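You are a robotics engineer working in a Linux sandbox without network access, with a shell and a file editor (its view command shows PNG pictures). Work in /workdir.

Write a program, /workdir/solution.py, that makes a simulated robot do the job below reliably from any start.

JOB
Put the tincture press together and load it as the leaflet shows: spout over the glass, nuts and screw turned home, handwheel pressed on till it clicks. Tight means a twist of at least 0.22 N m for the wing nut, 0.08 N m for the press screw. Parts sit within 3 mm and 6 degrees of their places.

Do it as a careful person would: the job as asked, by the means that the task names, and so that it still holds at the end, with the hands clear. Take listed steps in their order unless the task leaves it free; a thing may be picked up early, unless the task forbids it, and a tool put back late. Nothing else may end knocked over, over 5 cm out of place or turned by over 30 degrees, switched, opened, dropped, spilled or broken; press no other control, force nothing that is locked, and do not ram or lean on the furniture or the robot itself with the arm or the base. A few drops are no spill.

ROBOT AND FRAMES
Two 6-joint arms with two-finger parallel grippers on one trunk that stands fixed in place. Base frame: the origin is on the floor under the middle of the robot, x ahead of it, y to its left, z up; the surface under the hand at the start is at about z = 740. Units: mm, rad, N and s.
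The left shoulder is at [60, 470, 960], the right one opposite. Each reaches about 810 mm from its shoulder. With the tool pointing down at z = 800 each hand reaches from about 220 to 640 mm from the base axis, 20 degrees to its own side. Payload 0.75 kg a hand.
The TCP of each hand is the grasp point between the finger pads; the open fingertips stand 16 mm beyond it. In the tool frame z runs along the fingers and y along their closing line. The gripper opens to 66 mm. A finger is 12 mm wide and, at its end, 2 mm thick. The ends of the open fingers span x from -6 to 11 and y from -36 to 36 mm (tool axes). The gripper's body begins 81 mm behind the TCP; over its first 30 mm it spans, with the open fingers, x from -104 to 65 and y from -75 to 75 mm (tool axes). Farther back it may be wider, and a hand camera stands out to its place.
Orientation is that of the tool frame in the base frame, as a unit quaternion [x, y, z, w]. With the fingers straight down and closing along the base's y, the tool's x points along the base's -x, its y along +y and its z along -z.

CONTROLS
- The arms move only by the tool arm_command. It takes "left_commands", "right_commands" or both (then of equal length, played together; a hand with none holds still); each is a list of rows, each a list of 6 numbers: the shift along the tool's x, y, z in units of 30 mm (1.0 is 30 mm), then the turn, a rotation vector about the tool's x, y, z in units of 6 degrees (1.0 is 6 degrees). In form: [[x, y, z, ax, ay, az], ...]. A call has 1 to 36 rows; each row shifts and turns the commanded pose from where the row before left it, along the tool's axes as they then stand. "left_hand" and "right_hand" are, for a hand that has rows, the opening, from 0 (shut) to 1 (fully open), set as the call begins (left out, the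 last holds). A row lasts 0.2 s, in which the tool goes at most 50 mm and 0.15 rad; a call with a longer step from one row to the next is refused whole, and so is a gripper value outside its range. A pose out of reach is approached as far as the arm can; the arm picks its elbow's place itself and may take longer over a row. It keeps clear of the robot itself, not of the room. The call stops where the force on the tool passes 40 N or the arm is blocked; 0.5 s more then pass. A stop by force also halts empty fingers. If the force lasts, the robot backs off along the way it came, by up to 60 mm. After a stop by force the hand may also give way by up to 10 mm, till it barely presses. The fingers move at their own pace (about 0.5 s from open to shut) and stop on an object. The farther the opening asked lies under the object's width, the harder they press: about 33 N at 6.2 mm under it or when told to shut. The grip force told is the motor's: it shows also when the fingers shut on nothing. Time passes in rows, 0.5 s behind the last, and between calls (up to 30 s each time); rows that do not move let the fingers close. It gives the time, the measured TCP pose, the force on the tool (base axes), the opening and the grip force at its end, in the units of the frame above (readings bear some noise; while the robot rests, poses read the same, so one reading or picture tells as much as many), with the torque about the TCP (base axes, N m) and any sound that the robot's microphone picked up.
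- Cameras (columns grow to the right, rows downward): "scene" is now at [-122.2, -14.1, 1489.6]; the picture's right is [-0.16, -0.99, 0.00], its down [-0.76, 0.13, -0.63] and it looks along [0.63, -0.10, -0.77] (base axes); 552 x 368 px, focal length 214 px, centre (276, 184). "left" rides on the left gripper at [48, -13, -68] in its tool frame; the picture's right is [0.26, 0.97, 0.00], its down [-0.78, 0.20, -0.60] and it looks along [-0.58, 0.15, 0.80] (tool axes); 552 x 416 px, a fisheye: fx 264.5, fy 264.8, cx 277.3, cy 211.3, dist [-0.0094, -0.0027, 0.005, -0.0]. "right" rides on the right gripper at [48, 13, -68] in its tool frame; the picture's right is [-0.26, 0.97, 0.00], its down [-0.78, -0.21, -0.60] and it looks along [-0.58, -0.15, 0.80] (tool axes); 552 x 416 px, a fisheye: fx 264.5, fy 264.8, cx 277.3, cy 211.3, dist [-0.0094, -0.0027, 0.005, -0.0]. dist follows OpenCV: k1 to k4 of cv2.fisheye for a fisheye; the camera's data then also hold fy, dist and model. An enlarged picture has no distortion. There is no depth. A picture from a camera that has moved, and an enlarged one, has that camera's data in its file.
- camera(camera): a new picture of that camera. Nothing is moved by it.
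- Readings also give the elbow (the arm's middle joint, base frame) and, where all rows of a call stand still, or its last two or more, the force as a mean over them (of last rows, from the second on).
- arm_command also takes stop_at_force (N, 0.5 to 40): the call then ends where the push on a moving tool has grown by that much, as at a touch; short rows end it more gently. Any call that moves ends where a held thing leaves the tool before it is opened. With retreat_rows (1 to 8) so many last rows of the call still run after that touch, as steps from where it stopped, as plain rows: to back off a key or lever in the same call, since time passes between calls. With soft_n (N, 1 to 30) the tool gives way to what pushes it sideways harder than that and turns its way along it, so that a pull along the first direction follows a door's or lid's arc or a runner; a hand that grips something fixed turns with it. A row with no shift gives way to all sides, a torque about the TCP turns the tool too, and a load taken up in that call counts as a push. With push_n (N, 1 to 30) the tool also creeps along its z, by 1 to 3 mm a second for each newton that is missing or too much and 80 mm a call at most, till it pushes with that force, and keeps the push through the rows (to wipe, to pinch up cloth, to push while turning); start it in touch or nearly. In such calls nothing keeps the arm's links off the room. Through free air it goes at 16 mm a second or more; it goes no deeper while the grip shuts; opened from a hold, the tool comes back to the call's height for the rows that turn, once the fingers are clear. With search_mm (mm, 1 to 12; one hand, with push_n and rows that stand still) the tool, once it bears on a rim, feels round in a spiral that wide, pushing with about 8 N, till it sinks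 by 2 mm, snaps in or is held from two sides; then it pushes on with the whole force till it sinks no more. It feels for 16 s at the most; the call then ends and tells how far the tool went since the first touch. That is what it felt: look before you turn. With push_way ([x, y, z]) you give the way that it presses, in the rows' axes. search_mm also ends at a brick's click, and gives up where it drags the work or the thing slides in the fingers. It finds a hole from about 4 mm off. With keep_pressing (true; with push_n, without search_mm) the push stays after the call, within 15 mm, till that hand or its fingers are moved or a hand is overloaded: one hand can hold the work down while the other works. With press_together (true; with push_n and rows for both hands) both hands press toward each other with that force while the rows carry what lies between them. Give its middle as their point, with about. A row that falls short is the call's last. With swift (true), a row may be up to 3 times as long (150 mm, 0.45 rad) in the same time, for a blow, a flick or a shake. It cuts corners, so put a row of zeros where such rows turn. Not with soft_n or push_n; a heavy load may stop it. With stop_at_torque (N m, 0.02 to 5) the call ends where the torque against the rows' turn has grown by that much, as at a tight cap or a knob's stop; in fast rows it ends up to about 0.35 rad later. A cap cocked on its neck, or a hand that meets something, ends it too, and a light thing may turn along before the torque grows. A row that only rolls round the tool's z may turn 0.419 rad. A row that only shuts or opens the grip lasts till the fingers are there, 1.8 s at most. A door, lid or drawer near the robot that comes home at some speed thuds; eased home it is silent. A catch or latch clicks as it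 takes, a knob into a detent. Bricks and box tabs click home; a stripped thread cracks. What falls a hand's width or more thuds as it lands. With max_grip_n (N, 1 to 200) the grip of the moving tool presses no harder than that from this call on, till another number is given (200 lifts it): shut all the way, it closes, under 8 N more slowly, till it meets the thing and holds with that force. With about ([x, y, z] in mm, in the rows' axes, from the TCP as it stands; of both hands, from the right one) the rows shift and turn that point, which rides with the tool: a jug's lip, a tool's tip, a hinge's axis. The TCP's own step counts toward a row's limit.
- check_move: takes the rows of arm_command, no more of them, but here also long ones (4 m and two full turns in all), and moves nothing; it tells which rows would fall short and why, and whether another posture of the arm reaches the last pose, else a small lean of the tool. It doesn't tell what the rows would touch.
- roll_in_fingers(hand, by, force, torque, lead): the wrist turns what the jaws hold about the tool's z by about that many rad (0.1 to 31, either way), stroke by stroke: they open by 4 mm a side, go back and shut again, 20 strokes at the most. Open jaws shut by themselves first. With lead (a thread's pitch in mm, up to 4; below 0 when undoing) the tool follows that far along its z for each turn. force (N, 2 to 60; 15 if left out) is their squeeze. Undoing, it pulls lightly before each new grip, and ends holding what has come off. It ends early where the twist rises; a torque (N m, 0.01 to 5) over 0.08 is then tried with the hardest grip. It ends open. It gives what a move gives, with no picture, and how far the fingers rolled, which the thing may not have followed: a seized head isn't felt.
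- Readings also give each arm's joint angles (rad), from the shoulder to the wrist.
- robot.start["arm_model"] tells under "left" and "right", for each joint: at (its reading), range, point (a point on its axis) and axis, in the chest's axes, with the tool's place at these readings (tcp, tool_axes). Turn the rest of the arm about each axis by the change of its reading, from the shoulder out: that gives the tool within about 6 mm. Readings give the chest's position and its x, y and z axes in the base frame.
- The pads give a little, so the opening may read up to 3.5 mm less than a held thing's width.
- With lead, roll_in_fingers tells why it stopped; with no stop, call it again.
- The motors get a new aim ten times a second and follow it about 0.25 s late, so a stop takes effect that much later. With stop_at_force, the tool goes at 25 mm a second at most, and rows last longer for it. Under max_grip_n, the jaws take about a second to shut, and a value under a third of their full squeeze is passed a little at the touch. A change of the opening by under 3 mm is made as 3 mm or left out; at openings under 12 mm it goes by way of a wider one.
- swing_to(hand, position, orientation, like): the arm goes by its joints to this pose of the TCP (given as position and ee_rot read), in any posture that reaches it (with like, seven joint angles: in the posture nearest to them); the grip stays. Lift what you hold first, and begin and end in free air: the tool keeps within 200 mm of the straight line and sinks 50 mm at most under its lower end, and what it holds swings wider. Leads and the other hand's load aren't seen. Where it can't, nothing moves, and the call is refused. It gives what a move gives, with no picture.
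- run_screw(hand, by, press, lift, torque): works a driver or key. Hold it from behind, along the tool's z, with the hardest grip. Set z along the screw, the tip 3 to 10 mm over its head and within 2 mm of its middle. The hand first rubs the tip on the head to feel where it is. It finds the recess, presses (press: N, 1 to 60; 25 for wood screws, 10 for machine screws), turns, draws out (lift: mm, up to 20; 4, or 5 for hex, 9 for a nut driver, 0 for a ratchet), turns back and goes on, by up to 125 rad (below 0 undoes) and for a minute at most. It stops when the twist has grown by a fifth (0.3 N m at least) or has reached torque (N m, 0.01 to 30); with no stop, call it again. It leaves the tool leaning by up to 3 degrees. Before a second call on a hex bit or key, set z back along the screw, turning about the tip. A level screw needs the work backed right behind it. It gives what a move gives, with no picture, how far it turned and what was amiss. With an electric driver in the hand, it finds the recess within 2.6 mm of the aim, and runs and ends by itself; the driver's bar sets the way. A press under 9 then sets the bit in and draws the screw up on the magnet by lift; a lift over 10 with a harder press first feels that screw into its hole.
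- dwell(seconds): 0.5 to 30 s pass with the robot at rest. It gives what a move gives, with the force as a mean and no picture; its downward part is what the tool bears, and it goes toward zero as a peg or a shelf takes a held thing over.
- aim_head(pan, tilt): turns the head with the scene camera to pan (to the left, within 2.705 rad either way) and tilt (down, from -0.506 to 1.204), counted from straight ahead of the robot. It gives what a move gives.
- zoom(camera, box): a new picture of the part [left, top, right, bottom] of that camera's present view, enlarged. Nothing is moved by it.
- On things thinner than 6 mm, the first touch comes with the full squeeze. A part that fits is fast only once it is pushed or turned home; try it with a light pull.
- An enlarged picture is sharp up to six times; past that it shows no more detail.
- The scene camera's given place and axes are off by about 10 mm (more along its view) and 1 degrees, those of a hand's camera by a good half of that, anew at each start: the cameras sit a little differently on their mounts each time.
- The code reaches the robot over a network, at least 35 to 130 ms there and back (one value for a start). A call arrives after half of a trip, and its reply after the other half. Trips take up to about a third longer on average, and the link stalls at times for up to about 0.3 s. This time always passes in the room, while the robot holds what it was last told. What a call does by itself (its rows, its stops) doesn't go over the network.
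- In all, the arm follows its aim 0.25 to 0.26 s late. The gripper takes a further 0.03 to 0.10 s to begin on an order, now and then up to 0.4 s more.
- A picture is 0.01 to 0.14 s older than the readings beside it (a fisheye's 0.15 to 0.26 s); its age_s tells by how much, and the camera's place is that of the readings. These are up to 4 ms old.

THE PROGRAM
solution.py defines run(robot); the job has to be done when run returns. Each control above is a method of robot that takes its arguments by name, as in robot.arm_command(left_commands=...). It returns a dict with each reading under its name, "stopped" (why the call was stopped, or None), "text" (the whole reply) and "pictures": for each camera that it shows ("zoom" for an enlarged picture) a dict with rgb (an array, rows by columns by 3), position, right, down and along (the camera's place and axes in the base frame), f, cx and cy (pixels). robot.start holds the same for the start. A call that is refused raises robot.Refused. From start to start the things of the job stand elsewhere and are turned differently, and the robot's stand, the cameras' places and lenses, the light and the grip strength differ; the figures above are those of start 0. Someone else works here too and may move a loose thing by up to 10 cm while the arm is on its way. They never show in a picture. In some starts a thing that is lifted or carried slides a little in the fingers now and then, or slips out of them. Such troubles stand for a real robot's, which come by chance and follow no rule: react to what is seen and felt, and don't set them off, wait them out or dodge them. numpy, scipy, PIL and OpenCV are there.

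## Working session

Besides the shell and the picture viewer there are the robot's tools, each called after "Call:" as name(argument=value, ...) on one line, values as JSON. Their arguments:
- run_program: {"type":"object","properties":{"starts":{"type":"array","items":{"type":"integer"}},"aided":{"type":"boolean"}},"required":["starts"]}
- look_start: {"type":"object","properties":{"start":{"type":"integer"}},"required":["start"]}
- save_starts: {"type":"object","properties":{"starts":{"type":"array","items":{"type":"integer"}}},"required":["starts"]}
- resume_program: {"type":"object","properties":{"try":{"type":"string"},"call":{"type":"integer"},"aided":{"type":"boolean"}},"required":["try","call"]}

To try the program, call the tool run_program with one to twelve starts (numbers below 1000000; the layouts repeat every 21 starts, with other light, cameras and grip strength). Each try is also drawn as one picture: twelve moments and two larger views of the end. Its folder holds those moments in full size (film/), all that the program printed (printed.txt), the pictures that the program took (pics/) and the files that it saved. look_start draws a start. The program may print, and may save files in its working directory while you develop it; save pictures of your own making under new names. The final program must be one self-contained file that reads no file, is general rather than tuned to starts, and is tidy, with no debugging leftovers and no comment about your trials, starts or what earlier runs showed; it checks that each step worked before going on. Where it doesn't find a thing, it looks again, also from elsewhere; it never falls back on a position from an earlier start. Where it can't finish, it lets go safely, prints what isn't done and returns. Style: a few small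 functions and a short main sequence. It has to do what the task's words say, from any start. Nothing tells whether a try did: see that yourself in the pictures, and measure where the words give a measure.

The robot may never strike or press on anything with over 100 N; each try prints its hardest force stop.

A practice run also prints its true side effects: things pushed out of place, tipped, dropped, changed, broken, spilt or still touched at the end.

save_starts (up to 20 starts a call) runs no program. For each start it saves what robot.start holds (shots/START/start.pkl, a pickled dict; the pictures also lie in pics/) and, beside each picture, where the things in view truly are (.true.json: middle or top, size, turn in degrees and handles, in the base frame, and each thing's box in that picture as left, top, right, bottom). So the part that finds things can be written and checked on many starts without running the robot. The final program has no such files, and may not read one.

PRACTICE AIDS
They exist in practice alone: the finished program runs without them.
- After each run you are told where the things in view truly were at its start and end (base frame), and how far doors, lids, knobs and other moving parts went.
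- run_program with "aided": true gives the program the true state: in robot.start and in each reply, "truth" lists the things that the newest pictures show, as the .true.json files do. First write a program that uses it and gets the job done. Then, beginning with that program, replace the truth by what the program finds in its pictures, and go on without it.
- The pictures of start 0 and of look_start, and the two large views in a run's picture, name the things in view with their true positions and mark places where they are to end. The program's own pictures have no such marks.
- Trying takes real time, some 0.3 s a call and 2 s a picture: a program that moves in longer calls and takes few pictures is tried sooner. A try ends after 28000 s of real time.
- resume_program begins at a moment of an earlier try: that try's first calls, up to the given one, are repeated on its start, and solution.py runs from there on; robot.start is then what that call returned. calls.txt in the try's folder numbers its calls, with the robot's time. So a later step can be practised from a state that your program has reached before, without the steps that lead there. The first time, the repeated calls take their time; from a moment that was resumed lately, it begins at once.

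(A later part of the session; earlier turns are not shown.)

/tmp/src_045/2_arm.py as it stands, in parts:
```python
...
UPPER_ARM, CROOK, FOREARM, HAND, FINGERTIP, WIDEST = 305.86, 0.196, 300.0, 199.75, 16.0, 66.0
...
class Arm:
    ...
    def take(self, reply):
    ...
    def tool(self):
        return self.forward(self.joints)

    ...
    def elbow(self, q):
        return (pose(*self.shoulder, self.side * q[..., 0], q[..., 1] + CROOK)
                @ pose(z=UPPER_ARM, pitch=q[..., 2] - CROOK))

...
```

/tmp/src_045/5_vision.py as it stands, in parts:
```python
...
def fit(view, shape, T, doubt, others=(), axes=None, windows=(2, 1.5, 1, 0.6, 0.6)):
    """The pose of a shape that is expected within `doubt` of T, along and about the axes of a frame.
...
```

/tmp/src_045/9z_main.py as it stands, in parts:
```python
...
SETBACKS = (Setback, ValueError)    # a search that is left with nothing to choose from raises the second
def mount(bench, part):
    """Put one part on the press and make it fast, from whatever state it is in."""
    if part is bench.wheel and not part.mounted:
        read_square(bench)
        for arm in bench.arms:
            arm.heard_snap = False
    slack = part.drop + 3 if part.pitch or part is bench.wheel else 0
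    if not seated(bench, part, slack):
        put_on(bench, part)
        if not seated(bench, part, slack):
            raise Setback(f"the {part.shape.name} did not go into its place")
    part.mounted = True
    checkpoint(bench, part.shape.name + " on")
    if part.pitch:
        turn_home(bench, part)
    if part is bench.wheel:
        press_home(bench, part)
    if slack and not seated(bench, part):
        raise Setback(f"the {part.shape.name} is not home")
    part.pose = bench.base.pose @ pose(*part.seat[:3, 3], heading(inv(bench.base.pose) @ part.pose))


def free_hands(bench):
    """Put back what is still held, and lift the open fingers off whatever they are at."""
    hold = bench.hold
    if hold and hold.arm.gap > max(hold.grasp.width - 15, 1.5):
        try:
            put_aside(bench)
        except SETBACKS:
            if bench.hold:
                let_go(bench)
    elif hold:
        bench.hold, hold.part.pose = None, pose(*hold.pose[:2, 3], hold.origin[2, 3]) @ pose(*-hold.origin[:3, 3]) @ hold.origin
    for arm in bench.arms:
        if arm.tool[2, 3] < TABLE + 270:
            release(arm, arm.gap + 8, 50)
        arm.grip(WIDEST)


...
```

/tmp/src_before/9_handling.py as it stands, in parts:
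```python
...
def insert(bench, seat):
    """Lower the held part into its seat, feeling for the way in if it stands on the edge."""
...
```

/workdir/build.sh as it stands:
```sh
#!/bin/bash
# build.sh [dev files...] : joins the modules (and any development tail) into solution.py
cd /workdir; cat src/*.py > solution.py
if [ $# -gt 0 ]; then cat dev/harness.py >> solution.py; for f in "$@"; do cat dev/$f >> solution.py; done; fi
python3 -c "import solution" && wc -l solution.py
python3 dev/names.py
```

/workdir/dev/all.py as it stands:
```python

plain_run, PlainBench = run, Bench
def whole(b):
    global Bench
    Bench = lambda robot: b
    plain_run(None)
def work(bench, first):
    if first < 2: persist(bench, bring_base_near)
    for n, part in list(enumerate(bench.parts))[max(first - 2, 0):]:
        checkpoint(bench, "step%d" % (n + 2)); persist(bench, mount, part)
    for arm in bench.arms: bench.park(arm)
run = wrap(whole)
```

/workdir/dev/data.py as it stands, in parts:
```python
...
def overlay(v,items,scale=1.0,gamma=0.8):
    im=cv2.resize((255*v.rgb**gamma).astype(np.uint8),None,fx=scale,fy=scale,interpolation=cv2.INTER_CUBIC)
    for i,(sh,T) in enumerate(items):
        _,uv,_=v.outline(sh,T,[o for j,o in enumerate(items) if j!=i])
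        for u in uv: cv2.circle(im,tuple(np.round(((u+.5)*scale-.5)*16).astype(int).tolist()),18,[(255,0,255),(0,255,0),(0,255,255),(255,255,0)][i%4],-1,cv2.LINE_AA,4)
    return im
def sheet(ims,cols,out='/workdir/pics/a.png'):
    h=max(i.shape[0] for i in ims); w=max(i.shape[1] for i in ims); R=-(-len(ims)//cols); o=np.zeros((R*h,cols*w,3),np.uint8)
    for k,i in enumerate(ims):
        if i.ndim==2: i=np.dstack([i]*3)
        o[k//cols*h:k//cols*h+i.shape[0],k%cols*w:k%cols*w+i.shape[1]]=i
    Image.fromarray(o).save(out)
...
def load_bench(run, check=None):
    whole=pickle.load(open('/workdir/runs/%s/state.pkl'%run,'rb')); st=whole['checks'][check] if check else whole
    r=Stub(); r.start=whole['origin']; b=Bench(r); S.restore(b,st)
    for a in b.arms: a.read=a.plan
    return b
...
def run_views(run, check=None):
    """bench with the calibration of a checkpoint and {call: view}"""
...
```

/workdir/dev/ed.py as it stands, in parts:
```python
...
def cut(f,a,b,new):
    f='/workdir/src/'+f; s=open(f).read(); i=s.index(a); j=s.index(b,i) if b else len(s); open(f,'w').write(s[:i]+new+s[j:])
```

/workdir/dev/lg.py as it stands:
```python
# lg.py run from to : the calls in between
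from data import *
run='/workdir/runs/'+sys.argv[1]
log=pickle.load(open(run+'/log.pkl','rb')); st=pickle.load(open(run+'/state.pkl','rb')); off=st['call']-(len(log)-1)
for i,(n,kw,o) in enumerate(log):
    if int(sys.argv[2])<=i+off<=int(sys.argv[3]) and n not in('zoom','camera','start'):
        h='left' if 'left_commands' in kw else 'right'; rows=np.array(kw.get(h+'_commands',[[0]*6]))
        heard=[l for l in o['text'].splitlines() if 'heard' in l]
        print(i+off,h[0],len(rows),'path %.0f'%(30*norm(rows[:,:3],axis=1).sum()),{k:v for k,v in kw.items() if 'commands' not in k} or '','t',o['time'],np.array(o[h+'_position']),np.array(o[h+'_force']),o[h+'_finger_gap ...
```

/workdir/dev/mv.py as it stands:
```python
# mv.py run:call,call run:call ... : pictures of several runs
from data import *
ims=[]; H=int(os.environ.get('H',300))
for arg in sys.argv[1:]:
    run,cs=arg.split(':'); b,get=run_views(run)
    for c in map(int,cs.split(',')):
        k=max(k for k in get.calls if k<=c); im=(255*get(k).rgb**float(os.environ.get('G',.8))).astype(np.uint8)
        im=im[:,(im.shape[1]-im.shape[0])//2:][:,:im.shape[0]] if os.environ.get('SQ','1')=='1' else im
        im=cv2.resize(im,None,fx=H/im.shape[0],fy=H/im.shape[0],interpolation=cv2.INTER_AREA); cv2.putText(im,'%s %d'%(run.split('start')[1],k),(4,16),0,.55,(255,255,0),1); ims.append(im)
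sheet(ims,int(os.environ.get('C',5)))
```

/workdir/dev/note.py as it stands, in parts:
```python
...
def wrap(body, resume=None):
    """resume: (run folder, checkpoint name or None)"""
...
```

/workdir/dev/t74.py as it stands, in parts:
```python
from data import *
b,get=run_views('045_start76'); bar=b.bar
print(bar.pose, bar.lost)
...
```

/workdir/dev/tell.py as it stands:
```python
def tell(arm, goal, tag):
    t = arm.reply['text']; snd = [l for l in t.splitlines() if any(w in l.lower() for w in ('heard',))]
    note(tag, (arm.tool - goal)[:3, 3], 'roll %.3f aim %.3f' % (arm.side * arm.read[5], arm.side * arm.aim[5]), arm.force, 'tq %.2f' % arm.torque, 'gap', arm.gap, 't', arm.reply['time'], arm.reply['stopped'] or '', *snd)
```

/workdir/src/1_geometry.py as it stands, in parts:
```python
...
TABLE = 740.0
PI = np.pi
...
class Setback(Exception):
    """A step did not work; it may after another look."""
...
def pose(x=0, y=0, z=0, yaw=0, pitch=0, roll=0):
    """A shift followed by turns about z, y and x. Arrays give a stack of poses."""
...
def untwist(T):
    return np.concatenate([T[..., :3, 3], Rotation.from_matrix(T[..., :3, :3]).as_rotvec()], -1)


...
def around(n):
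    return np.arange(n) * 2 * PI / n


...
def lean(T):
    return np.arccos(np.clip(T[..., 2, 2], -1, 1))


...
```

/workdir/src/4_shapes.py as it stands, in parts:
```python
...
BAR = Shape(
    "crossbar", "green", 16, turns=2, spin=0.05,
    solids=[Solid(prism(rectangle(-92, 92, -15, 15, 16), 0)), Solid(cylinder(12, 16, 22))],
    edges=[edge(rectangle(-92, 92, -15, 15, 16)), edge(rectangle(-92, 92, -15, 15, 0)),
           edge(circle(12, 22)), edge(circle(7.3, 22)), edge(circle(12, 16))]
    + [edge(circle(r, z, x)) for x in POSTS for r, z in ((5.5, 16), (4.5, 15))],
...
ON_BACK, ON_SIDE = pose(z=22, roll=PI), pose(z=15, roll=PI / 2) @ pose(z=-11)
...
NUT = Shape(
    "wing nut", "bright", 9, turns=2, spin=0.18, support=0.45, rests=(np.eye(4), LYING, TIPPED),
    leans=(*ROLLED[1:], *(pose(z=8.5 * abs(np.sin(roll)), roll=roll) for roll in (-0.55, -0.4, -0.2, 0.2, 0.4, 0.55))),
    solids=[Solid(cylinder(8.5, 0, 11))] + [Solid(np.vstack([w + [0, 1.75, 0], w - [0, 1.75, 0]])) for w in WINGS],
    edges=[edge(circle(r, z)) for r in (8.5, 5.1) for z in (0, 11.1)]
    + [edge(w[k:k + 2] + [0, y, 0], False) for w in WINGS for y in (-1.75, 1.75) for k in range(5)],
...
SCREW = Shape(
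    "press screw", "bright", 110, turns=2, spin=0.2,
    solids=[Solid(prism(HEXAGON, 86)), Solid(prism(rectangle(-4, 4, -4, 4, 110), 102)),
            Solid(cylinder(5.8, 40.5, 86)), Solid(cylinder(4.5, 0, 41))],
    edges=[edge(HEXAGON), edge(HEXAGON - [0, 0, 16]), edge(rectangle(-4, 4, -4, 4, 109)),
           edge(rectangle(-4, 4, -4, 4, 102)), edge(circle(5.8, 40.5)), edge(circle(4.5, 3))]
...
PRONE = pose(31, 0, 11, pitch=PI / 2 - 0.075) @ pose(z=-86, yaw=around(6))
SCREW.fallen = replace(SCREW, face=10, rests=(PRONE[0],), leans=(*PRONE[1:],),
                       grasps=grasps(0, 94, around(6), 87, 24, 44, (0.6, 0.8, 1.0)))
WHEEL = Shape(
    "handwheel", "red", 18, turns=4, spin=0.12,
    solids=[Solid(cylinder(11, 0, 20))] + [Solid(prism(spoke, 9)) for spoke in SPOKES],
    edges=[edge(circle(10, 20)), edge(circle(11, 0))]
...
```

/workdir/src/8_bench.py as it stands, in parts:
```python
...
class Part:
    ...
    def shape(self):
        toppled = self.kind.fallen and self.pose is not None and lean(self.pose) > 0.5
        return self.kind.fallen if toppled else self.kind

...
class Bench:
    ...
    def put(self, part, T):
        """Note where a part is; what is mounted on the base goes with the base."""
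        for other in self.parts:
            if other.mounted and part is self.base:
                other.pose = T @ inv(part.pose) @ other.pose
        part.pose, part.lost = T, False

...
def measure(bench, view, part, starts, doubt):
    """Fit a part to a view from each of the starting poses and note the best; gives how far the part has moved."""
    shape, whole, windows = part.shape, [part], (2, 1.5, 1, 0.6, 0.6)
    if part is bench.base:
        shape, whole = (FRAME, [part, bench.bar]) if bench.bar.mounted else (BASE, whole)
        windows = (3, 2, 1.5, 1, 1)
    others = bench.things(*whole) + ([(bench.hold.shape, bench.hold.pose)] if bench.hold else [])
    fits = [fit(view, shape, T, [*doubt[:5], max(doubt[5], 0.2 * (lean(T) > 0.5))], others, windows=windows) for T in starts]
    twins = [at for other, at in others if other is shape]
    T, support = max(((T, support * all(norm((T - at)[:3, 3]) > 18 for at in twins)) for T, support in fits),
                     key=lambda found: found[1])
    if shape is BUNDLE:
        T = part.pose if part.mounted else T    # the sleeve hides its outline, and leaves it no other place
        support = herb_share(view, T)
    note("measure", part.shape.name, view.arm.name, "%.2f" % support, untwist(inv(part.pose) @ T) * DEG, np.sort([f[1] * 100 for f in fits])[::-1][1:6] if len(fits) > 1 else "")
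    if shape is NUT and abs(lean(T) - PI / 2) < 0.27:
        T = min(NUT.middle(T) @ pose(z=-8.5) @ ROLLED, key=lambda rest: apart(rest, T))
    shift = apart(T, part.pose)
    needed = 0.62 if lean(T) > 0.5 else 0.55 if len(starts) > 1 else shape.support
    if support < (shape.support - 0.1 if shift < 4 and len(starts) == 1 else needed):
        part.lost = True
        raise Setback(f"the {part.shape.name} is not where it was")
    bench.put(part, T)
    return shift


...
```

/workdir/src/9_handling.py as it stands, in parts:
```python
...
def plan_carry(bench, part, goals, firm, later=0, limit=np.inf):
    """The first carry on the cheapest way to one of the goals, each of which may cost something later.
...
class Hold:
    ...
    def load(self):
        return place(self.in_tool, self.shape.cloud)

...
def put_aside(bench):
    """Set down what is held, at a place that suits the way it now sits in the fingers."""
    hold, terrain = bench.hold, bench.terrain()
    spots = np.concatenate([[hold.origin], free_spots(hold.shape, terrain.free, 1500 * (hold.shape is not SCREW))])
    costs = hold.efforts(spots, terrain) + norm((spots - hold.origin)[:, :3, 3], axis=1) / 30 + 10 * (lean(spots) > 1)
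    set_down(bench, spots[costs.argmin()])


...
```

```bash
cd /workdir/dev && python3 lg.py 045_start76 586 598 | cut -c1-220; cat > t75.py <<'E'
from data import *
b,get=run_views('045_start76'); bar=b.bar
b.put(bar,pose(443.6,365.7,TABLE,np.radians(110.6))@ON_BACK)
goals=b.base.pose@pose(z=bar.drop)@bar.seats
for rest in (ON_BACK,ON_SIDE,pose(yaw=PI)@ON_SIDE):
  b.put(bar,pose(443.6,365.7,TABLE,np.radians(110.6))@rest)
  for k in range(6):
    t=time.time()
    arm,g,spot,ok=plan_carry(b,bar,goals,True); print(' ->',lean(spot).round(2),time.time()-t,bar.shape is BAR)
    if ok: break
    b.put(bar,spot)
E
python3 t75.py
```

```text
586 l 19 path 481  t 1446.5 [400.4  60.7 976.6] [-8.8 12.1 -6.4] 29.7  
588 l 20 path 528  t 1453.7 [451.7 363.1 793.3] [ 1.4 -0.3  3. ] 0.0  stopped in row 19 (left hand): the held thing left the tool; the commanded pose is now the heard: thud
589 l 4 path 0  t 1455.1 [450.9 362.8 793.2] [-2.2 -0.7 -0.3] 0.0  
590 l 3 path 0 {'max_grip_n': 200, 'left_hand': 0.8181818181818182} t 1456.7 [450.7 363.  793.3] [-1.2 -0.5  0.1] 53.9  
591 l 7 path 52  t 1458.6 [449.8 363.6 836.6] [-1.9  1.  -4.4] 53.9  
592 l 4 path 8  t 1460.0 [450.  363.5 836.9] [ 1.6 -0.2 -0.5] 53.9  
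593 l 3 path 0 {'max_grip_n': 200, 'left_hand': 0.9378787878787879} t 1461.4 [450.  363.4 837. ] [ 1.6 -1.  -1. ] 62.0  
594 l 7 path 55  t 1463.4 [448.8 363.5 884.1] [-0.5  0.6 -4.6] 62.0  
595 l 3 path 0 {'max_grip_n': 200, 'left_hand': 1.0} t 1464.7 [449.2 363.9 884.9] [ 0.3  0.2 -3. ] 66.0  
596 r 3 path 0 {'max_grip_n': 200, 'right_hand': 1.0} t 1465.9 [ 294.  -481.7 1080.8] [-0.3 -0.8 -0.2] 65.8  
597 l 3 path 0 {'max_grip_n': 200, 'left_hand': 0.8181818181818182} t 1467.5 [449.  363.7 885.7] [-2.4  1.1 -3.1] 53.9  
598 l 5 path 59  t 1469.2 [450.7 360.8 839.4] [1.5 0.  2.6] 53.9  
plan crossbar left [443.6 365.7]  [407.  379.7 832. ] cost 18+17+45 tilt 0.80
 -> 1.57 0.9089982509613037 False
plan crossbar left [407.  379.7] goal [395.8  67.3 916.3] cost 9+11+0 tilt 0.77
 -> 0.01 0.11458921432495117 False
plan crossbar left [433.3 361.8]  [357.1 444.3 832. ] cost 18+17+45 tilt 0.80
 -> 1.57 0.7537870407104492 False
plan crossbar left [357.1 444.3] goal [395.8  67.3 916.3] cost 9+11+0 tilt 0.77
 -> 0.01 0.12177729606628418 False
plan crossbar left [453.9 369.6]  [404.  414.7 832. ] cost 18+17+45 tilt 0.80
 -> 1.57 0.8082869052886963 False
plan crossbar left [404.  414.7] goal [395.8  67.3 916.3] cost 9+11+0 tilt 0.77
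 -> 0.01 0.1426999568939209 False
```

```bash
cd /workdir && python3 - <<'E'
import sys; sys.path.insert(0,'dev')
from ed import *
cut('9z_main.py','def free_hands','    for arm in bench.arms:\n        if arm.tool','''def free_hands(bench):
    """Put back what is still held, and lift the open fingers off whatever they are at."""
    for _ in range(3):
        if bench.hold and bench.hold.arm.gap > max(bench.hold.grasp.width - 15, 1.5):
            with suppress(*SETBACKS):
                put_aside(bench)
    if bench.hold:
        hold, bench.hold = bench.hold, None
        hold.part.pose = pose(*(hold.pose - hold.origin)[:2, 3]) @ hold.origin
''')
E
grep -n "screw" runs/042_start48/notes.txt | tail -22 | cut -c1-170; echo; grep -n "screw" runs/043_start70/notes.txt | tail -22 | cut -c1-170; tail -3 runs/045_start76/calls.txt | cut -c1-200; python3 -c "
import pickle; print(pickle.load(open('runs/045_start76/state.pkl','rb'))['call'])"
```

```text
528:843 SETBACK the press screw cannot be found
529:850 measure press screw right 0.47 [-24.6 -13.1   0.4  -0.    0.   44.8] [44.4 38.  37.6 35.1 35.1]
532:854 measure press screw right 0.26 [ -6.8 -14.3  -0.4  -0.1  -0.1 158.1] [25.2 25.2 25.  24.5 24.5]
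533:854 SETBACK the press screw cannot be found
534:861 measure press screw right 0.38 [-20.   -9.7  -0.   -0.1   0.1 169.2] [36.8 33.  29.7 29.4 28. ]
537:866 measure press screw left 0.25 [ -1.  -16.4   1.1   0.1   0.1  78.9] [24.1 22.4 17.9 17.2 15.9]
538:866 SETBACK the press screw cannot be found
539:874 measure press screw right 0.30 [ 0.3 -0.3 -0.8 -0.   0.  19.4] [27.3 27.1 25.5 25.2 24. ]
542:879 measure press screw left 0.23 [-10.6 -10.1   0.2   0.1   0.  105.4] [21.6 20.8 20.2 19.  17.2]
543:879 SETBACK the press screw cannot be found
544:887 measure press screw right 0.36 [-29.1 -14.3  -0.7   0.   -0.4  70.4] [34.2 33.6 30.6 28.6 28.2]
547:891 measure press screw right 0.38 [ -4.7 -15.6   0.1  -0.   -0.  104. ] [35.9 35.7 35.7 34.2 31.5]
548:891 SETBACK the press screw cannot be found
549:895 measure press screw right 0.27 [-11.   -6.1  -0.8  -0.1  -0.1 119.3] [27.3 26.4 26.  25.2 24.8]
552:899 measure press screw right 0.33 [-12.9 -21.6  -1.9  -0.   -0.1  50.4] [27.5 26.6 24.5 21.7 20.5]
553:899 SETBACK the press screw cannot be found
554:906 measure press screw right 0.33 [-5.6  0.5 -0.   0.2  0.  47.1] [32.1 30.2 29.  27.4 27.4]
557:912 measure press screw right 0.43 [ -9.4 -14.4  -0.2  -0.   -0.   91.7] [38.9 38.1 31.9 30.9 29.4]
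558:912 SETBACK the press screw cannot be found
559:916 measure press screw right 0.32 [ -8.5   4.    0.4  -0.6  -0.1 108.3] [32.1 28.9 26.8 24.6 21.9]
562:922 measure press screw left 0.26 [-18.4 -11.6   1.1  -0.1   0.1  67.5] [25.  24.6 23.6 22.8 21.5]
563:922 SETBACK the press screw cannot be found

577:879 SETBACK the press screw cannot be found
578:887 measure press screw right 0.12 [ -5.4  11.8  -1.    0.2   0.2 153.9] [11.6  9.4  9.3  8.5  7.3]
581:891 measure press screw right 0.38 [-19.5  -1.6   0.3  -0.   -0.1  59.8] [38.  38.  38.  37.6 37. ]
582:891 SETBACK the press screw cannot be found
583:896 measure press screw left 0.13 [-26.9  34.6   0.7   0.3  -0.1  34.8] [7.1 7.  6.5 6.5 6.3]
586:901 measure press screw right 0.27 [ -6.8 -20.2  -1.    0.   -0.3 150.6] [27.  25.6 25.  25.  24.6]
587:901 SETBACK the press screw cannot be found
588:906 measure press screw left 0.08 [ 0.1 12.2 -1.4  0.1  0.1 66.3] [7.4 7.2 7.1 5.2 5.2]
591:911 measure press screw right 0.26 [-10.2 -22.6  -1.    0.1  -0.3 152. ] [24.6 22.9 13.6 13.2 10.6]
592:911 SETBACK the press screw cannot be found
593:919 measure press screw left 0.06 [-0.2 12.9 -1.6 -0.   0.  91.3] [6.4 5.8 5.8 5.8 5.1]
596:924 measure press screw right 0.17 [-28.9 -20.6   1.2  -0.2  -0.6  89.3] [11.6  9.4  8.5  7.8  7.8]
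597:924 SETBACK the press screw cannot be found
598:931 measure press screw right 0.11 [ 1.2 23.5 -1.5 -0.1  0.  94.3] [10.4  9.9  9.5  8.8  8.1]
601:935 measure press screw right 0.14 [ -3.  -28.   -1.5   0.   -0.   60.7] [13.8 11.7  9.9  5.2  4.7]
602:935 SETBACK the press screw cannot be found
603:942 measure press screw right 0.08 [-10.5 -28.   -0.3  -0.2   0.1  46.5] [8.1 7.4 6.7 5.3 4.8]
606:950 measure press screw right 0.11 [-12.6  -5.1  -2.4  -0.2  -0.1  89.4] [9.8 9.6 9.2 9.2 8.9]
607:950 SETBACK the press screw cannot be found
608:955 measure press screw left 0.13 [-17.1  15.6   1.6  -0.2   0.2 138.2] [12.1 10.8 10.3  9.4  9.1]
611:961 measure press screw left 0.18 [  8.2 -10.1   1.7   0.1   0.1  74.8] [16.4 15.5 15.  13.7 13.6]
612:961 SETBACK the press screw cannot be found
885 2193.7 s arm_command
886 2194.9 s arm_command
887 2198.3 s arm_command
887
```

```bash
cd /workdir/dev && grep -n "SETBACK" ../runs/042_start48/notes.txt | head -8 | cut -c1-150;  grep -n "SETBACK" ../runs/043_start70/notes.txt | head -8 | cut -c1-150; SQ=0 H=300 C=4 python3 mv.py 042_start48:829,850,854,861 043_start70:865,887,891,901
```

```text
513:813 SETBACK the press screw does not go down
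523:832 SETBACK the press screw is not where it was
528:843 SETBACK the press screw cannot be found
533:854 SETBACK the press screw cannot be found
538:866 SETBACK the press screw cannot be found
543:879 SETBACK the press screw cannot be found
548:891 SETBACK the press screw cannot be found
553:899 SETBACK the press screw cannot be found
73:190 SETBACK the wing nut is not in the hand as it should be
560:848 SETBACK the press screw does not go down
572:868 SETBACK the press screw is not where it was
577:879 SETBACK the press screw cannot be found
582:891 SETBACK the press screw cannot be found
587:901 SETBACK the press screw cannot be found
592:911 SETBACK the press screw cannot be found
597:924 SETBACK the press screw cannot be found
```

View /workdir/pics/a.png

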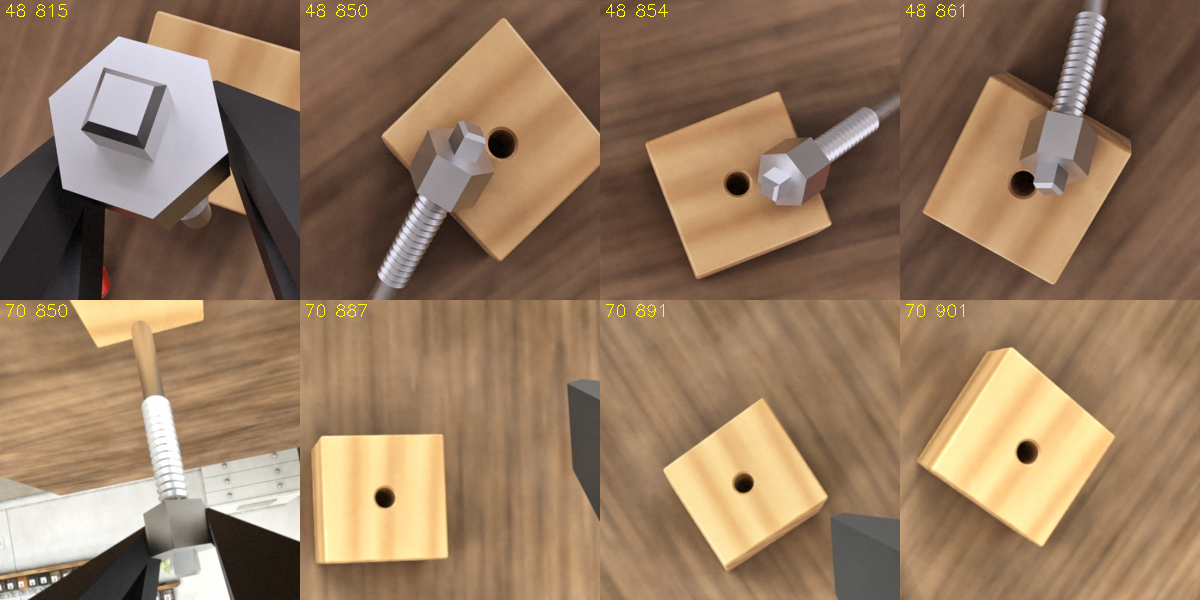

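```bash
cd /workdir && tail -1 runs/043_start70/calls.txt; python3 -c "
import pickle; print(pickle.load(open('runs/043_start70/state.pkl','rb'))['call'])"; cat > dev/res.py <<'E'
def run(robot):
    if abs(robot.start['time'] - 2198.3) < 15: wrap(lambda b: work(b, 8), ('045_start76', None))(robot)
    else: wrap(lambda b: work(b, 11), ('043_start70', None))(robot)
E
./build.sh note.py tell.py all.py res.py; cd dev; python3 - <<'E'
from data import *
b=load_bench('043_start70'); print([(p.shape.name,p.lost,p.mounted) for p in b.everything], b.screw.pose, b.holder.pose[:3,3])
E
```

```text
967 2463.5 s arm_command
967
2011 solution.py
[('base', False, False), ('holder', False, False), ('glass', False, True), ('pan', False, True), ('disc', False, True), ('sleeve', False, True), ('bundle', False, True), ('plate', False, True), ('crossbar', False, True), ('wing nut', False, True), ('wing nut', False, True), ('press screw', True, False), ('handwheel', np.False_, False)] [[  -0.01   -1.      0.01  642.34]
 [   1.     -0.01    0.02 -104.82]
 [  -0.02    0.01    1.    775.56]
 [   0.      0.      0.      1.  ]] [ 637.3  -110.26  738.12]
```

Call:
resume_program(try="045_start76", call=887)

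```text
start 76: the program ran to its end; ended at 3406 s after 504 calls; force stops 1, the hardest at 40 N; side effects: none; picture: runs/046_start76/film.png
truly, at the start (base frame, mm): tincture press base middle [483.0, 137.0, 844.0], turned -100.0 degrees; dram glass middle [469.0, 499.0, 762.0], turned -10.0 degrees; spouted drip pan middle [612.0, 412.0, 749.0], turned -40.0 degrees; grooved drain disc middle [328.0, 272.0, 745.0], turned -14.0 degrees; perforated sleeve middle [401.0, 398.0, 772.0], turned -161.0 degrees; muslin herb bundle middle [445.0, 303.0, 760.0], turned -157.0 degrees; black press plate middle [419.0, -231.0, 757.0], turned -18.0 degrees; green crossbar middle [645.0, 116.0, 751.0], turned -91.0 degrees; wing nut middle [388.0, -33.0, 748.0], turned -151.0 degrees; press screw middle [567.0, -89.0, 803.0], turned -72.0 degrees; red handwheel middle [452.0, -117.0, 750.0], turned -119.0 degrees; press screw holder middle [567.0, -89.0, 760.0], turned -72.0 degrees
truly, at the end (base frame, mm): tincture press base middle [385.0, 88.0, 844.0], turned -149.0 degrees; dram glass middle [354.0, 137.0, 770.0], turned 74.0 degrees; spouted drip pan middle [389.0, 81.0, 805.0], turned -146.0 degrees; perforated sleeve middle [399.0, 66.0, 832.0], turned -67.0 degrees; black press plate middle [400.0, 66.0, 867.0], turned -180.0 degrees; green crossbar middle [399.0, 65.0, 926.0], turned -149.0 degrees; wing nut middle [463.0, 105.0, 942.0], turned 47.0 degrees; wing nut middle [334.0, 27.0, 942.0], turned 89.0 degrees; press screw middle [399.0, 65.0, 934.0], turned -88.0 degrees; red handwheel middle [399.0, 65.0, 990.0], turned 2.0 degrees
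real 728 0 setbacks 330 MB
```

Call:
resume_program(try="043_start70", call=967)

```text
start 70: the program ran to its end; ended at 2774 s after 109 calls; force stops 0; side effects: none; picture: runs/047_start70/film.png
truly, at the start (base frame, mm): tincture press base middle [535.0, 136.0, 844.0], turned -91.0 degrees; dram glass middle [321.0, 313.0, 762.0], turned -74.0 degrees; spouted drip pan middle [602.0, 427.0, 749.0], turned 101.0 degrees; grooved drain disc middle [314.0, 219.0, 745.0], turned 161.0 degrees; perforated sleeve middle [437.0, 414.0, 772.0], turned 74.0 degrees; muslin herb bundle middle [473.0, 505.0, 760.0], turned 91.0 degrees; black press plate middle [405.0, -101.0, 757.0], turned -179.0 degrees; green crossbar middle [483.0, -35.0, 751.0], turned 1.0 degrees; wing nut middle [331.0, -40.0, 748.0], turned -81.0 degrees; wing nut middle [335.0, 110.0, 748.0], turned 166.0 degrees; press screw middle [627.0, -111.0, 803.0], turned -88.0 degrees; red handwheel middle [354.0, -239.0, 750.0], turned -32.0 degrees; press screw holder middle [627.0, -111.0, 760.0], turned -88.0 degrees
truly, at the end (base frame, mm): tincture press base middle [358.0, -42.0, 844.0], turned 89.0 degrees; dram glass middle [415.0, -44.0, 770.0], turned 134.0 degrees; spouted drip pan middle [348.0, -42.0, 805.0], turned 88.0 degrees; perforated sleeve middle [329.0, -41.0, 832.0], turned -2.0 degrees; black press plate middle [329.0, -41.0, 867.0], turned 16.0 degrees; green crossbar middle [332.0, -42.0, 926.0], turned 88.0 degrees; wing nut middle [330.0, -116.0, 942.0], turned -29.0 degrees; wing nut middle [334.0, 34.0, 942.0], turned -61.0 degrees; press screw middle [644.0, -223.0, 749.0], turned 50.0 degrees; red handwheel middle [354.0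, -239.0, 750.0], turned -32.0 degrees; press screw holder middle [625.0, -111.0, 760.0], turned -90.0 degrees
<run_path>.OutOfReach: no hand can take the press screw there
real 181 10 setbacks 327 MB
```

```bash
cd /workdir; head -60 runs/046_start76/notes.txt | cut -c1-170; grep -n -i "stop" runs/046_start76/calls.txt | head; cd dev; python3 - <<'E'
import pickle
log=pickle.load(open('/workdir/runs/046_start76/log.pkl','rb'))
for i,(n,kw,o) in enumerate(log):
    if o.get('stopped') and 'torque' not in o['stopped']: print(887+i,o['stopped'][:150])
E
echo; head -40 ../runs/047_start70/notes.txt | cut -c1-170
```

```text
887 CHECKPOINT step8
889 measure crossbar left 0.31 [-3.1  5.6 -3.8 -0.1 -0.1 -0.2] 
895 measure crossbar left 0.77 [  0.   -0.3  24.2 179.8   0.4  -0. ] [56.6 35.  31.5]
895 measure crossbar left 0.77 [ 0.   0.  -0.3 -0.3 -0.1 -0. ] 
895 SITS crossbar [276.3 149.1 179.5  79.3] -153.1
895 plan crossbar left [454.3 338.1]  [443.2 408.1 832. ] cost 19+17+45 tilt 0.80
898 measure crossbar left 0.89 [-0.  -0.4  3.8 -0.   0.5 -0. ] 
903 measure crossbar left 0.93 [ 0.8  0.3 -1.  -0.   0.3  0. ] 
904 at [-0.1  0.4 -0.8  0.1  0.3  0.2] [-6.7  4.6  2.8]
907 hand crossbar 0.86 gap 29.5 [-0.9 -0.   0.4 -0.1  0.1 -0.3]
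909 hand crossbar 0.76 gap 29.5 [-1.  -0.1  0.8 -0.1  0.3 -0.4]
918 measure crossbar left 0.79 [-0.6  0.3 -0.7  0.6  0.3 -0.6] 
918 plan crossbar left [446.4 409.1] goal [395.8  67.3 916.3] cost 11+11+0 tilt 0.78
920 measure crossbar left 0.83 [ 0.5 -0.7  0.5 -0.6 -0.6  0.2] 
923 measure crossbar left 0.88 [-0.3  0.8  0.2  1.7 -0.1  0.2] 
924 at [ 2.4  0.8 -1.5  0.1  0.4  0. ] [-0.8 -0.4  1.1]
927 hand crossbar 0.78 gap 29.5 [-2.6 -0.   2.4  1.3  1.   1.3]
927 CHECKPOINT crossbar held
929 hand crossbar 0.77 gap 29.5 [-3.7 -0.1  3.   1.3  1.3  1.1]
930 measure base left 0.60 [ 2.4 -0.1 -0.6  0.  -0.   0. ] 
930 off [ 3.4 -1.   4.7  0.7 -0.3  0.7]
933 hand crossbar 0.80 gap 29.5 [-3.7 -0.1  3.   1.3  1.3  1.1]
934 measure base left 0.68 [ 0.1 -0.2 -0.6  0.1  0.   0. ] 
934 off [-0.1 -0.5  1.6 -0.1  0.1  0.2]
935 depth 28.7 [ 0.3  0.9 29.7] [ 1.2 -1.2  0.9]
936 depth 18.7 [ 0.3  0.8 21.3] [ 1.  -2.9 -0.2]
937 depth 10.3 [ 0.1  0.2 12.3] [ 1.3 -1.9  0.6]
938 depth 1.3 [0.2 0.2 3.1] [ 1.4 -1.8  0.3]
939 depth -2.5 [1.  0.1 0.7] [ 2.1 -4.2  2.8]
943 measure base left 0.83 [-0.1 -0.8  0.3 -0.1 -0.1 -0.1] 
944 measure crossbar left 0.76 [-1.3  0.7 -0.5  0.4  0.5  0.1] 
944 SITS crossbar [0.1 0.3 0.4 0.2] 0.3
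944 SITS crossbar [0.1 0.3 0.4 0.2] 0.3
944 CHECKPOINT crossbar on
944 CHECKPOINT step9
944 SITS wing nut [146.4 184.7   0.5   0. ] -188.7
944 plan wing nut right [ 315.1 -117.2] goal [329.5  27.9 939.2] cost 5+6+0 tilt 0.40
948 measure wing nut right 0.69 [ 1.1  0.5  0.3 -0.4  0.2  0.9] 
951 measure wing nut right 0.68 [-0.   0.  -0.  -0.1  0.   0. ] 
952 at [-1.2 -1.4  1.7  0.3 -0.3 -0. ] [-1.7 -2.2  2.5]
955 hand wing nut 0.62 gap 38.9 [ 0.5  0.  -2.5  1.   0.5 -0.4]
955 CHECKPOINT wing nut held
958 hand wing nut 0.67 gap 38.9 [ 0.6  0.2 -3.   1.2  1.6  0.5]
959 measure base right 0.87 [ 0.3 -1.1  1.9 -0.1 -0.3  0. ] 
959 off [-0.8  2.6 10.4 -1.4 -0.3 -0.8]
962 hand wing nut 0.68 gap 38.9 [ 0.7  0.4 -3.4  1.6  2.   0.9]
963 measure base right 0.89 [-0.2 -0.4 -0.1 -0.1  0.   0. ] 
963 off [-0.7 -0.6 -0.2 -0.3 -0.1 -0.2]
964 depth 10.8 [ 1.9  0.8 17.2] [2.5 2.7 9.3]
965 search [ 0.9 -1.1  8.3] [-0.5 -2.6  0. ] : [-1.0, -1.7, -9.1]
c
966 depth 5.5 [0.  0.6 8.6] [-0.7  1.8  6.3]
970 measure base right 0.90 [ 0.1  0.7  0.1  0.1 -0.  -0.1] 
971 measure wing nut right 0.65 [ 0.7 -0.2  0.1 -0.5  0.1  0.1] 
971 SITS wing nut [ 0.6 -2.3  0.8  0. ] 8.7
971 SITS wing nut [ 0.6 -2.3  0.8  0. ] 8.7
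971 CHECKPOINT wing nut on
974 measure wing nut left 0.70 [-1.7  2.6 -3.4 -0.1  0.   0.1] 
977 measure wing nut left 0.73 [-0.1 -0.4 -0.3  0.1 -0.1  0.1] 
978 at [ 1.5  0.  -1.6  0.1  0.3 -0.1] [ 3.2 -5.5  2.1]
914 stopped in row 4 (left hand): the force on the tool passed its limit at 40 N (the readings are from after the stop); the commanded pose is now the mea
965 stopped in row 5 (right hand): it sank and bears again, or is held from two sides; the commanded pose is now the measured one

967 CHECKPOINT step11
969 measure press screw right 0.14 [-7.6  9.8 -1.4 -0.1 -0.1  1.8] [13.8 11.6 10.9 10.3 10.1]
971 measure holder right 0.84 [-0.4  1.8  0.4  0.   0.1  0.1] 
971 measure holder right 0.84 [-0.1  0.  -0.   0.   0.1 -0. ] 
973 measure press screw right 0.22 [-11.9   2.    0.1   0.    0.1   5.4] [20.  18.1 17.6 17.4 13.8]
980 measure press screw right 0.53 [  0.9   0.8   1.4  -2.7   4.5 120.8] [51.2 48.3 22.7 21.2 20.1]
982 measure press screw right 0.36 [ -0.8 -11.1  -9.1  -4.3   7.3 120.4] [35.4 33.  15.7 15.1 10.4]
1002 measure press screw right 0.62 [  1.8  -2.9   0.4  -2.8   4.9 120.3] [61.3 59.1 28.3 24.2 24.2]
1005 measure press screw right 0.38 [ -0.6 -13.2  -7.7  -6.2   0.    0.1] [37.7 37.  16.  15.9 15.7]
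1008 measure press screw left 0.20 [  1.1  17.3  38.9  25.7 -14.8  63.7] [16.  12.1 11.4  9.7  8. ]
1011 measure press screw right 0.20 [ -2.2   1.7 -23.    3.   -1.7  59.4] [19.5 18.9 18.7 17.3 13.8]
1011 SETBACK the press screw cannot be found 
1019 measure press screw left 0.16 [-35.9  26.5   3.1  -0.2  -0.2 109.2] [15.5 15.1 14.8 12.8 11. ]
1022 measure holder right 0.93 [ 0.3 -1.2 -1.1  0.   0.2  0.1] 
1022 measure holder right 0.94 [-0.   0.  -0.   0.   0.1  0. ] 
1025 measure press screw left 0.09 [-4.1  2.6 -0.8 -0.   0.  84.7] [7.9 7.4 6.7 6.5 5.8]
1032 measure press screw right 0.53 [  1.7  -2.7  -3.7  -2.8   4.8 120.2] [52.3 52.3 29.3 26.9 26.2]
1034 measure press screw right 0.16 [ -2.9   3.3 -21.4   1.4  -2.4 119.7] [14.9 13.3 13.2 12.7 12.1]
1054 measure press screw right 0.73 [ 1.   5.8 -2.4  5.7  0.  -0.5] [72.8 66.5 29.5 26.8 25.1]
1054 measure press screw right 0.72 [ 0.2  0.1  0.1  0.  -0.   0. ] 
1054 SITS press screw [361.6 131.6  86.1   0. ] -135.6
1054 SETBACK no hand can take the press screw there 
1059 SITS press screw [361.6 131.6  86.1   0. ] -135.6
1059 SETBACK no hand can take the press screw there 
1064 SITS press screw [361.6 131.6  86.1   0. ] -135.6
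1064 SETBACK no hand can take the press screw there 
1066 SITS press screw [361.6 131.6  86.1   0. ] -135.6
1066 SETBACK no hand can take the press screw there 
1068 SITS press screw [361.6 131.6  86.1   0. ] -135.6
1068 SETBACK no hand can take the press screw there 
1070 SITS press screw [361.6 131.6  86.1   0. ] -135.6
1070 SETBACK no hand can take the press screw there 
1072 SITS press screw [361.6 131.6  86.1   0. ] -135.6
1072 SETBACK no hand can take the press screw there 
1074 SITS press screw [361.6 131.6  86.1   0. ] -135.6
1074 SETBACK no hand can take the press screw there 
1076 SITS press screw [361.6 131.6  86.1   0. ] -135.6
1076 SETBACK no hand can take the press screw there 
Traceback (most recent call last):
  File "solution.py", line 1988, in run
```

```bash
cd /workdir/dev; python3 lg.py 046_start76 907 919 | cut -c1-200;  SQ=0 H=300 C=4 python3 mv.py 046_start76:909,918,920 047_start70:980,1002,1054,1032,1034
```

```text
908 l 23 path 200  t 2251.0 [446.6 417.3 862.3] [-2.3  1.3 11.7] 29.5  
910 l 9 path 24  t 2253.9 [447.2 414.2 849.6] [-0.1  6.2 24.6] 29.7  
911 l 10 path 42  t 2256.5 [450.4 410.6 845.9] [-6.3  5.4 29.7] 29.7  
912 l 10 path 44  t 2259.1 [450.9 410.4 845.7] [ 2.9  7.5 34.4] 29.7  
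913 l 10 path 46  t 2261.7 [450.9 410.2 845.7] [-5.9  4.4 34.1] 29.7  
914 l 6 path 14  t 2263.0 [450.3 410.5 846.8] [-4.8  0.   0.7] 29.7  stopped in row 4 (left hand): the force on the tool passed its limit at 40 N (the readings
915 l 4 path 0  t 2264.3 [450.4 410.5 846.8] [-3.5 -0.6  1. ] 29.7  
916 l 3 path 0 {'max_grip_n': 200, 'left_hand': 0.8181818181818182} t 2265.7 [451.5 410.3 846.1] [ 0.4 -0.6  0.5] 53.7  
917 l 7 path 52  t 2267.7 [451.4 409.7 888.8] [-1.4 -0.1 -2.7] 53.7  
919 l 24 path 357  t 2273.6 [442.1 379.3 887.3] [ 1.7 -1.   2.1] 53.7  
```

View /workdir/pics/a.png

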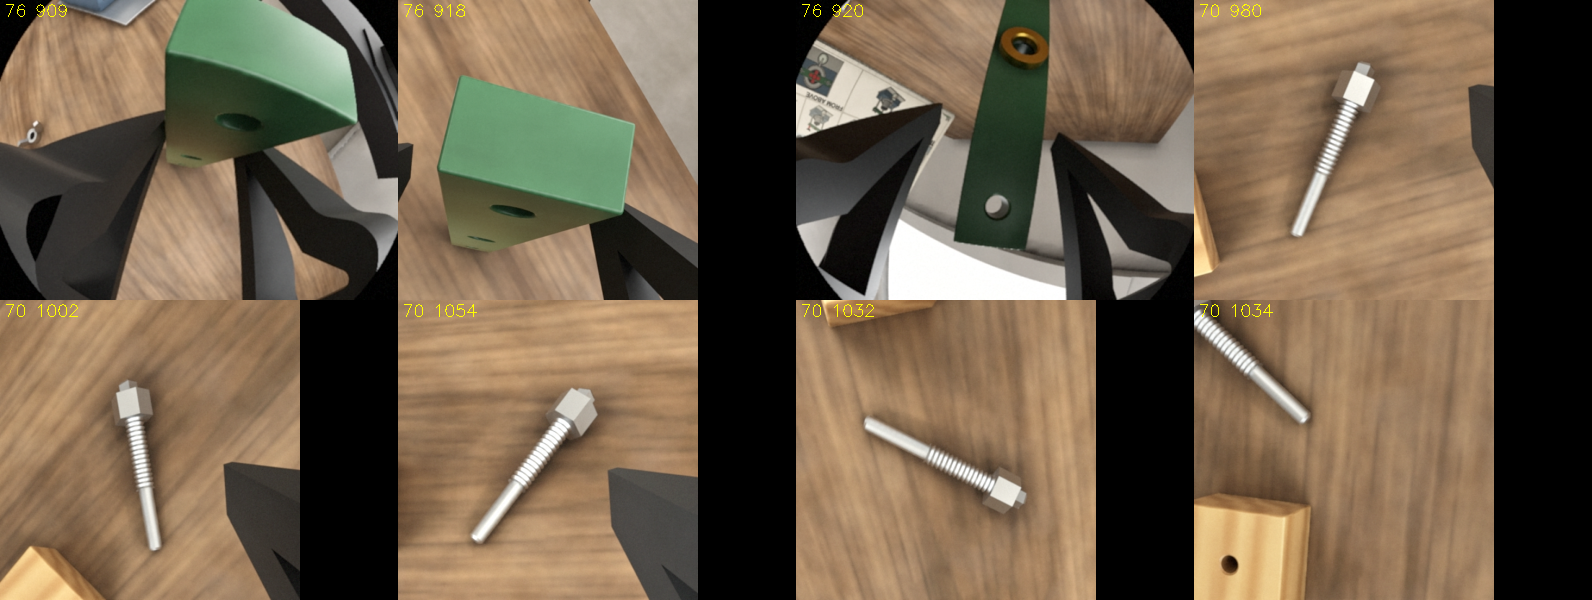

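```bash
cd /workdir/dev; cat > t76.py <<'E'
from data import *
b,get=run_views('046_start76'); 
v=get(909); print('tool z',v.tool[:3,3], v.read, PI-lean(v.tool))
log=pickle.load(open('/workdir/runs/046_start76/log.pkl','rb'))
a=b.arms[0]
for c in (904,906,908,910,911,913,914,917):
    a.take(log[c-887][2]); print(c,a.tool[:3,3],a.joints,(PI-lean(a.tool)).round(2),log[c-887][2]['left_elbow'], a.elbow(a.joints)[:3,3], (a.tool@pose(z=-HAND))[:3,3])
b,get=run_views('047_start70'); T=b.screw.pose; print(T)
ims=[]
for c in (980,1002,1032,1054):
    v=get(c); 
    T2,s=fit(v,SCREW.fallen,T,[4,4,2,.01,.01,.05]); print(c,s,untwist(inv(T)@T2)*DEG)
    for k in (1,2,3,4,5): print('   ',k,fit(v,SCREW.fallen,T@pose(yaw=k*PI/6),[4,4,2,.01,.01,.05])[1].round(2),end='')
    print()
    im=overlay(v,[(SCREW,T2)]); ims.append(cv2.resize(im,None,fx=400/im.shape[0],fy=400/im.shape[0]))
sheet(ims,4)
E
python3 t76.py
```

```text
tool z [443.15 418.04 870.39] [-0.1   0.62  1.51  0.46  1.59  0.64] 0.7738156518362276
904 [455.32 334.22 765.25] [ 0.55  0.96  1.25 -0.46  1.61  2.63] 0.81 [297.1, 319.9, 1082.0] [ 299.55  324.29 1082.21] [505.43 199.06 903.52]
906 [453.66 333.32 807.33] [ 0.55  0.87  1.26 -0.46  1.68  2.6 ] 0.81 [287.0, 326.0, 1106.1] [ 289.04  330.05 1106.65] [504.84 198.2  945.25]
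908 [443.02 418.13 870.17] [-0.11  0.61  1.51  0.5   1.63  0.62] 0.77 [280.9, 490.9, 1170.0] [ 280.24  495.33 1170.72] [ 533.69  524.49 1012.89]
910 [444.   414.97 857.85] [-0.11  0.63  1.52  0.51  1.59  0.61] 0.77 [285.1, 490.0, 1166.1] [ 284.3   494.66 1166.47] [ 533.08  522.02 1001.05]
911 [447.29 411.18 853.91] [-0.1   0.65  1.51  0.51  1.59  0.6 ] 0.77 [288.0, 489.0, 1162.9] [ 287.17  492.91 1163.52] [535.85 518.   997.6 ]
913 [447.75 411.22 853.05] [-0.1   0.64  1.51  0.51  1.58  0.6 ] 0.76 [287.1, 487.9, 1164.0] [ 286.76  492.87 1163.98] [535.11 517.92 997.56]
914 [447.37 411.01 854.34] [-0.1   0.64  1.51  0.51  1.58  0.6 ] 0.76 [287.1, 488.9, 1164.0] [ 286.35  492.83 1164.43] [535.04 517.91 998.51]
917 [447.52 410.83 897.1 ] [-0.1   0.57  1.48  0.51  1.67  0.65] 0.77 [271.9, 486.9, 1180.1] [ 271.14  491.3  1180.27] [ 535.47  517.96 1040.93]
[[   0.06    0.61    0.79  612.69]
 [  -0.05    0.79   -0.61 -187.05]
 [  -1.     -0.      0.08  743.14]
 [   0.      0.      0.      1.  ]]
980 0.5568181818181818 [-0.11  2.8   1.16  0.65 -0.09  0.56]
    1 0.55    2 0.58    3 0.58    4 0.58    5 0.58
1002 0.6242774566473989 [ 0.6  -0.89 -0.22  0.21  0.02  0.02]
    1 0.6    2 0.61    3 0.63    4 0.64    5 0.63
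1032 0.5170454545454546 [ 0.82 -0.49 -1.43  0.47  0.05 -0.07]
    1 0.53    2 0.52    3 0.52    4 0.53    5 0.52
1054 0.7183908045977011 [ 0.19  0.05  0.07  0.   -0.02  0.01]
    1 0.69    2 0.69    3 0.69    4 0.72    5 0.71
```

View /workdir/pics/a.png

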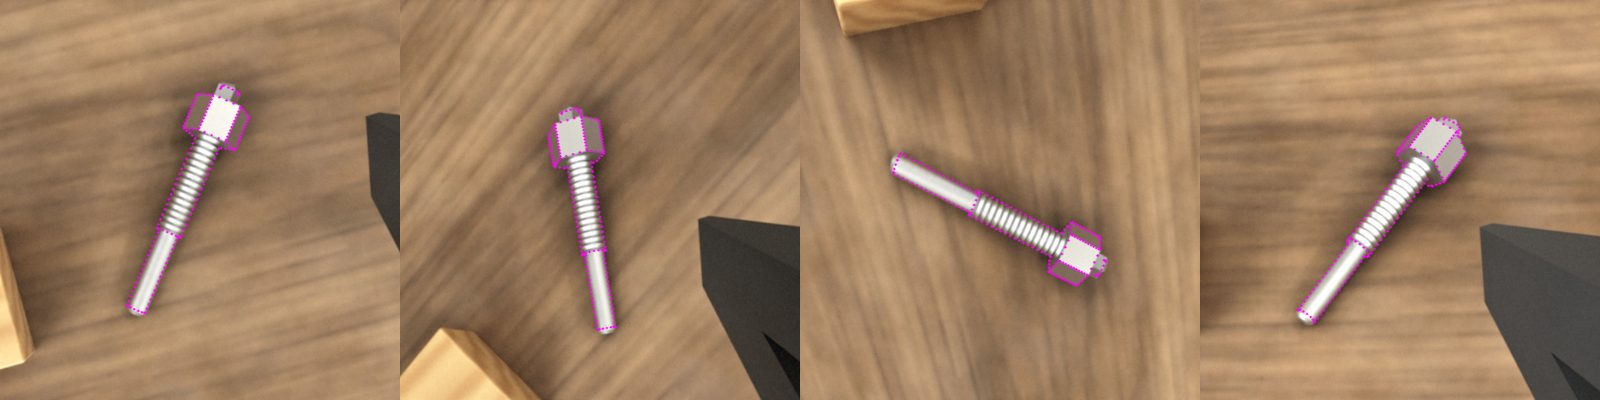

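```bash
cd /workdir && python3 - <<'E'
import sys; sys.path.insert(0,'dev')
from ed import *
cut('4_shapes.py','SCREW.fallen = replace','WHEEL = Shape','''SCREW.fallen = replace(
    SCREW, face=10, support=0.45, rests=(PRONE[0],), leans=(*PRONE[1:],),
    grasps=grasps(0, 94, around(6), 87, 24, 44, (0.6, 0.8, 1.0))
    + [grasp for rest in PRONE for grasp in grasps(0, 11, around(2), 2, 24, 44, (0, 0.3), inv(rest) @ pose(39), firm=False)])
''')
cut('8_bench.py','    needed = 0.62','        part.lost = True\n        raise Setback(f"the {part.shape.name} is not where','''    needed = shape.support
    if shift < 4 and len(starts) == 1:
        needed -= 0.1
    elif shape is NUT:      # so small that it finds some edges anywhere
        needed = 0.62 if lean(T) > 0.5 else 0.55 if len(starts) > 1 else needed
    if support < needed:
''')
E
cat > dev/t77.py <<'E'
from data import *
b=load_bench('047_start70'); p=b.screw; T0=p.pose
for a in b.arms: a.misses=[]
goals=b.base.pose@pose(z=p.drop)@p.seats
for T in [T0]+[pose(x,y,TABLE,w)@PRONE[0] for x,y,w in ((560,-200,1),(560,-200,2.5),(560,-200,-2),(450,250,0),(450,250,3),(300,-300,1.5))]:
  b.put(p,T); print('---')
  for k in range(5):
    t=time.time()
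    try: arm,g,spot,ok=plan_carry(b,p,goals,True)
    except Setback as e: print(e); break
    if ok: break
    b.put(p,spot)
E
cd dev; python3 t77.py
```

```text
---
no hand can take the press screw there
---
plan press screw right [ 530.4 -246.1]  [493.8 -57.4 744.6] cost 12+25+55 tilt 0.30
plan press screw right [493.8 -57.4] goal [340.8 -41.2 891.2] cost 20+10+0 tilt 0.70
---
plan press screw right [ 603.9 -232.8]  [ 570.1 -124.3  744.6] cost 8+8+77 tilt 0.00
plan press screw right [ 570.1 -124.3] goal [340.8 -41.2 891.2] cost 42+10+0 tilt 0.70
---
plan press screw right [ 582.8 -150.2]  [501.7 -35.2 744.6] cost 11+10+47 tilt 0.00
plan press screw right [501.7 -35.2] goal [340.8 -41.2 891.2] cost 13+10+0 tilt 0.70
---
plan press screw left [395.2 250. ]  [450.  223.  744.6] cost 8+8+43 tilt 0.00
plan press screw left [450. 223.] goal [340.8 -41.2 891.2] cost 8+10+0 tilt 0.70
---
plan press screw left [504.2 242.3]  [586.7 282.7 744.6] cost 8+8+43 tilt 0.00
plan press screw left [586.7 282.7] goal [340.8 -41.2 891.2] cost 8+10+0 tilt 0.70
---
plan press screw right [ 296.1 -354.6]  [514.9  12.  744.6] cost 23+13+45 tilt 0.30
plan press screw right [514.9  12. ] goal [340.8 -41.2 891.2] cost 10+10+0 tilt 0.70
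```

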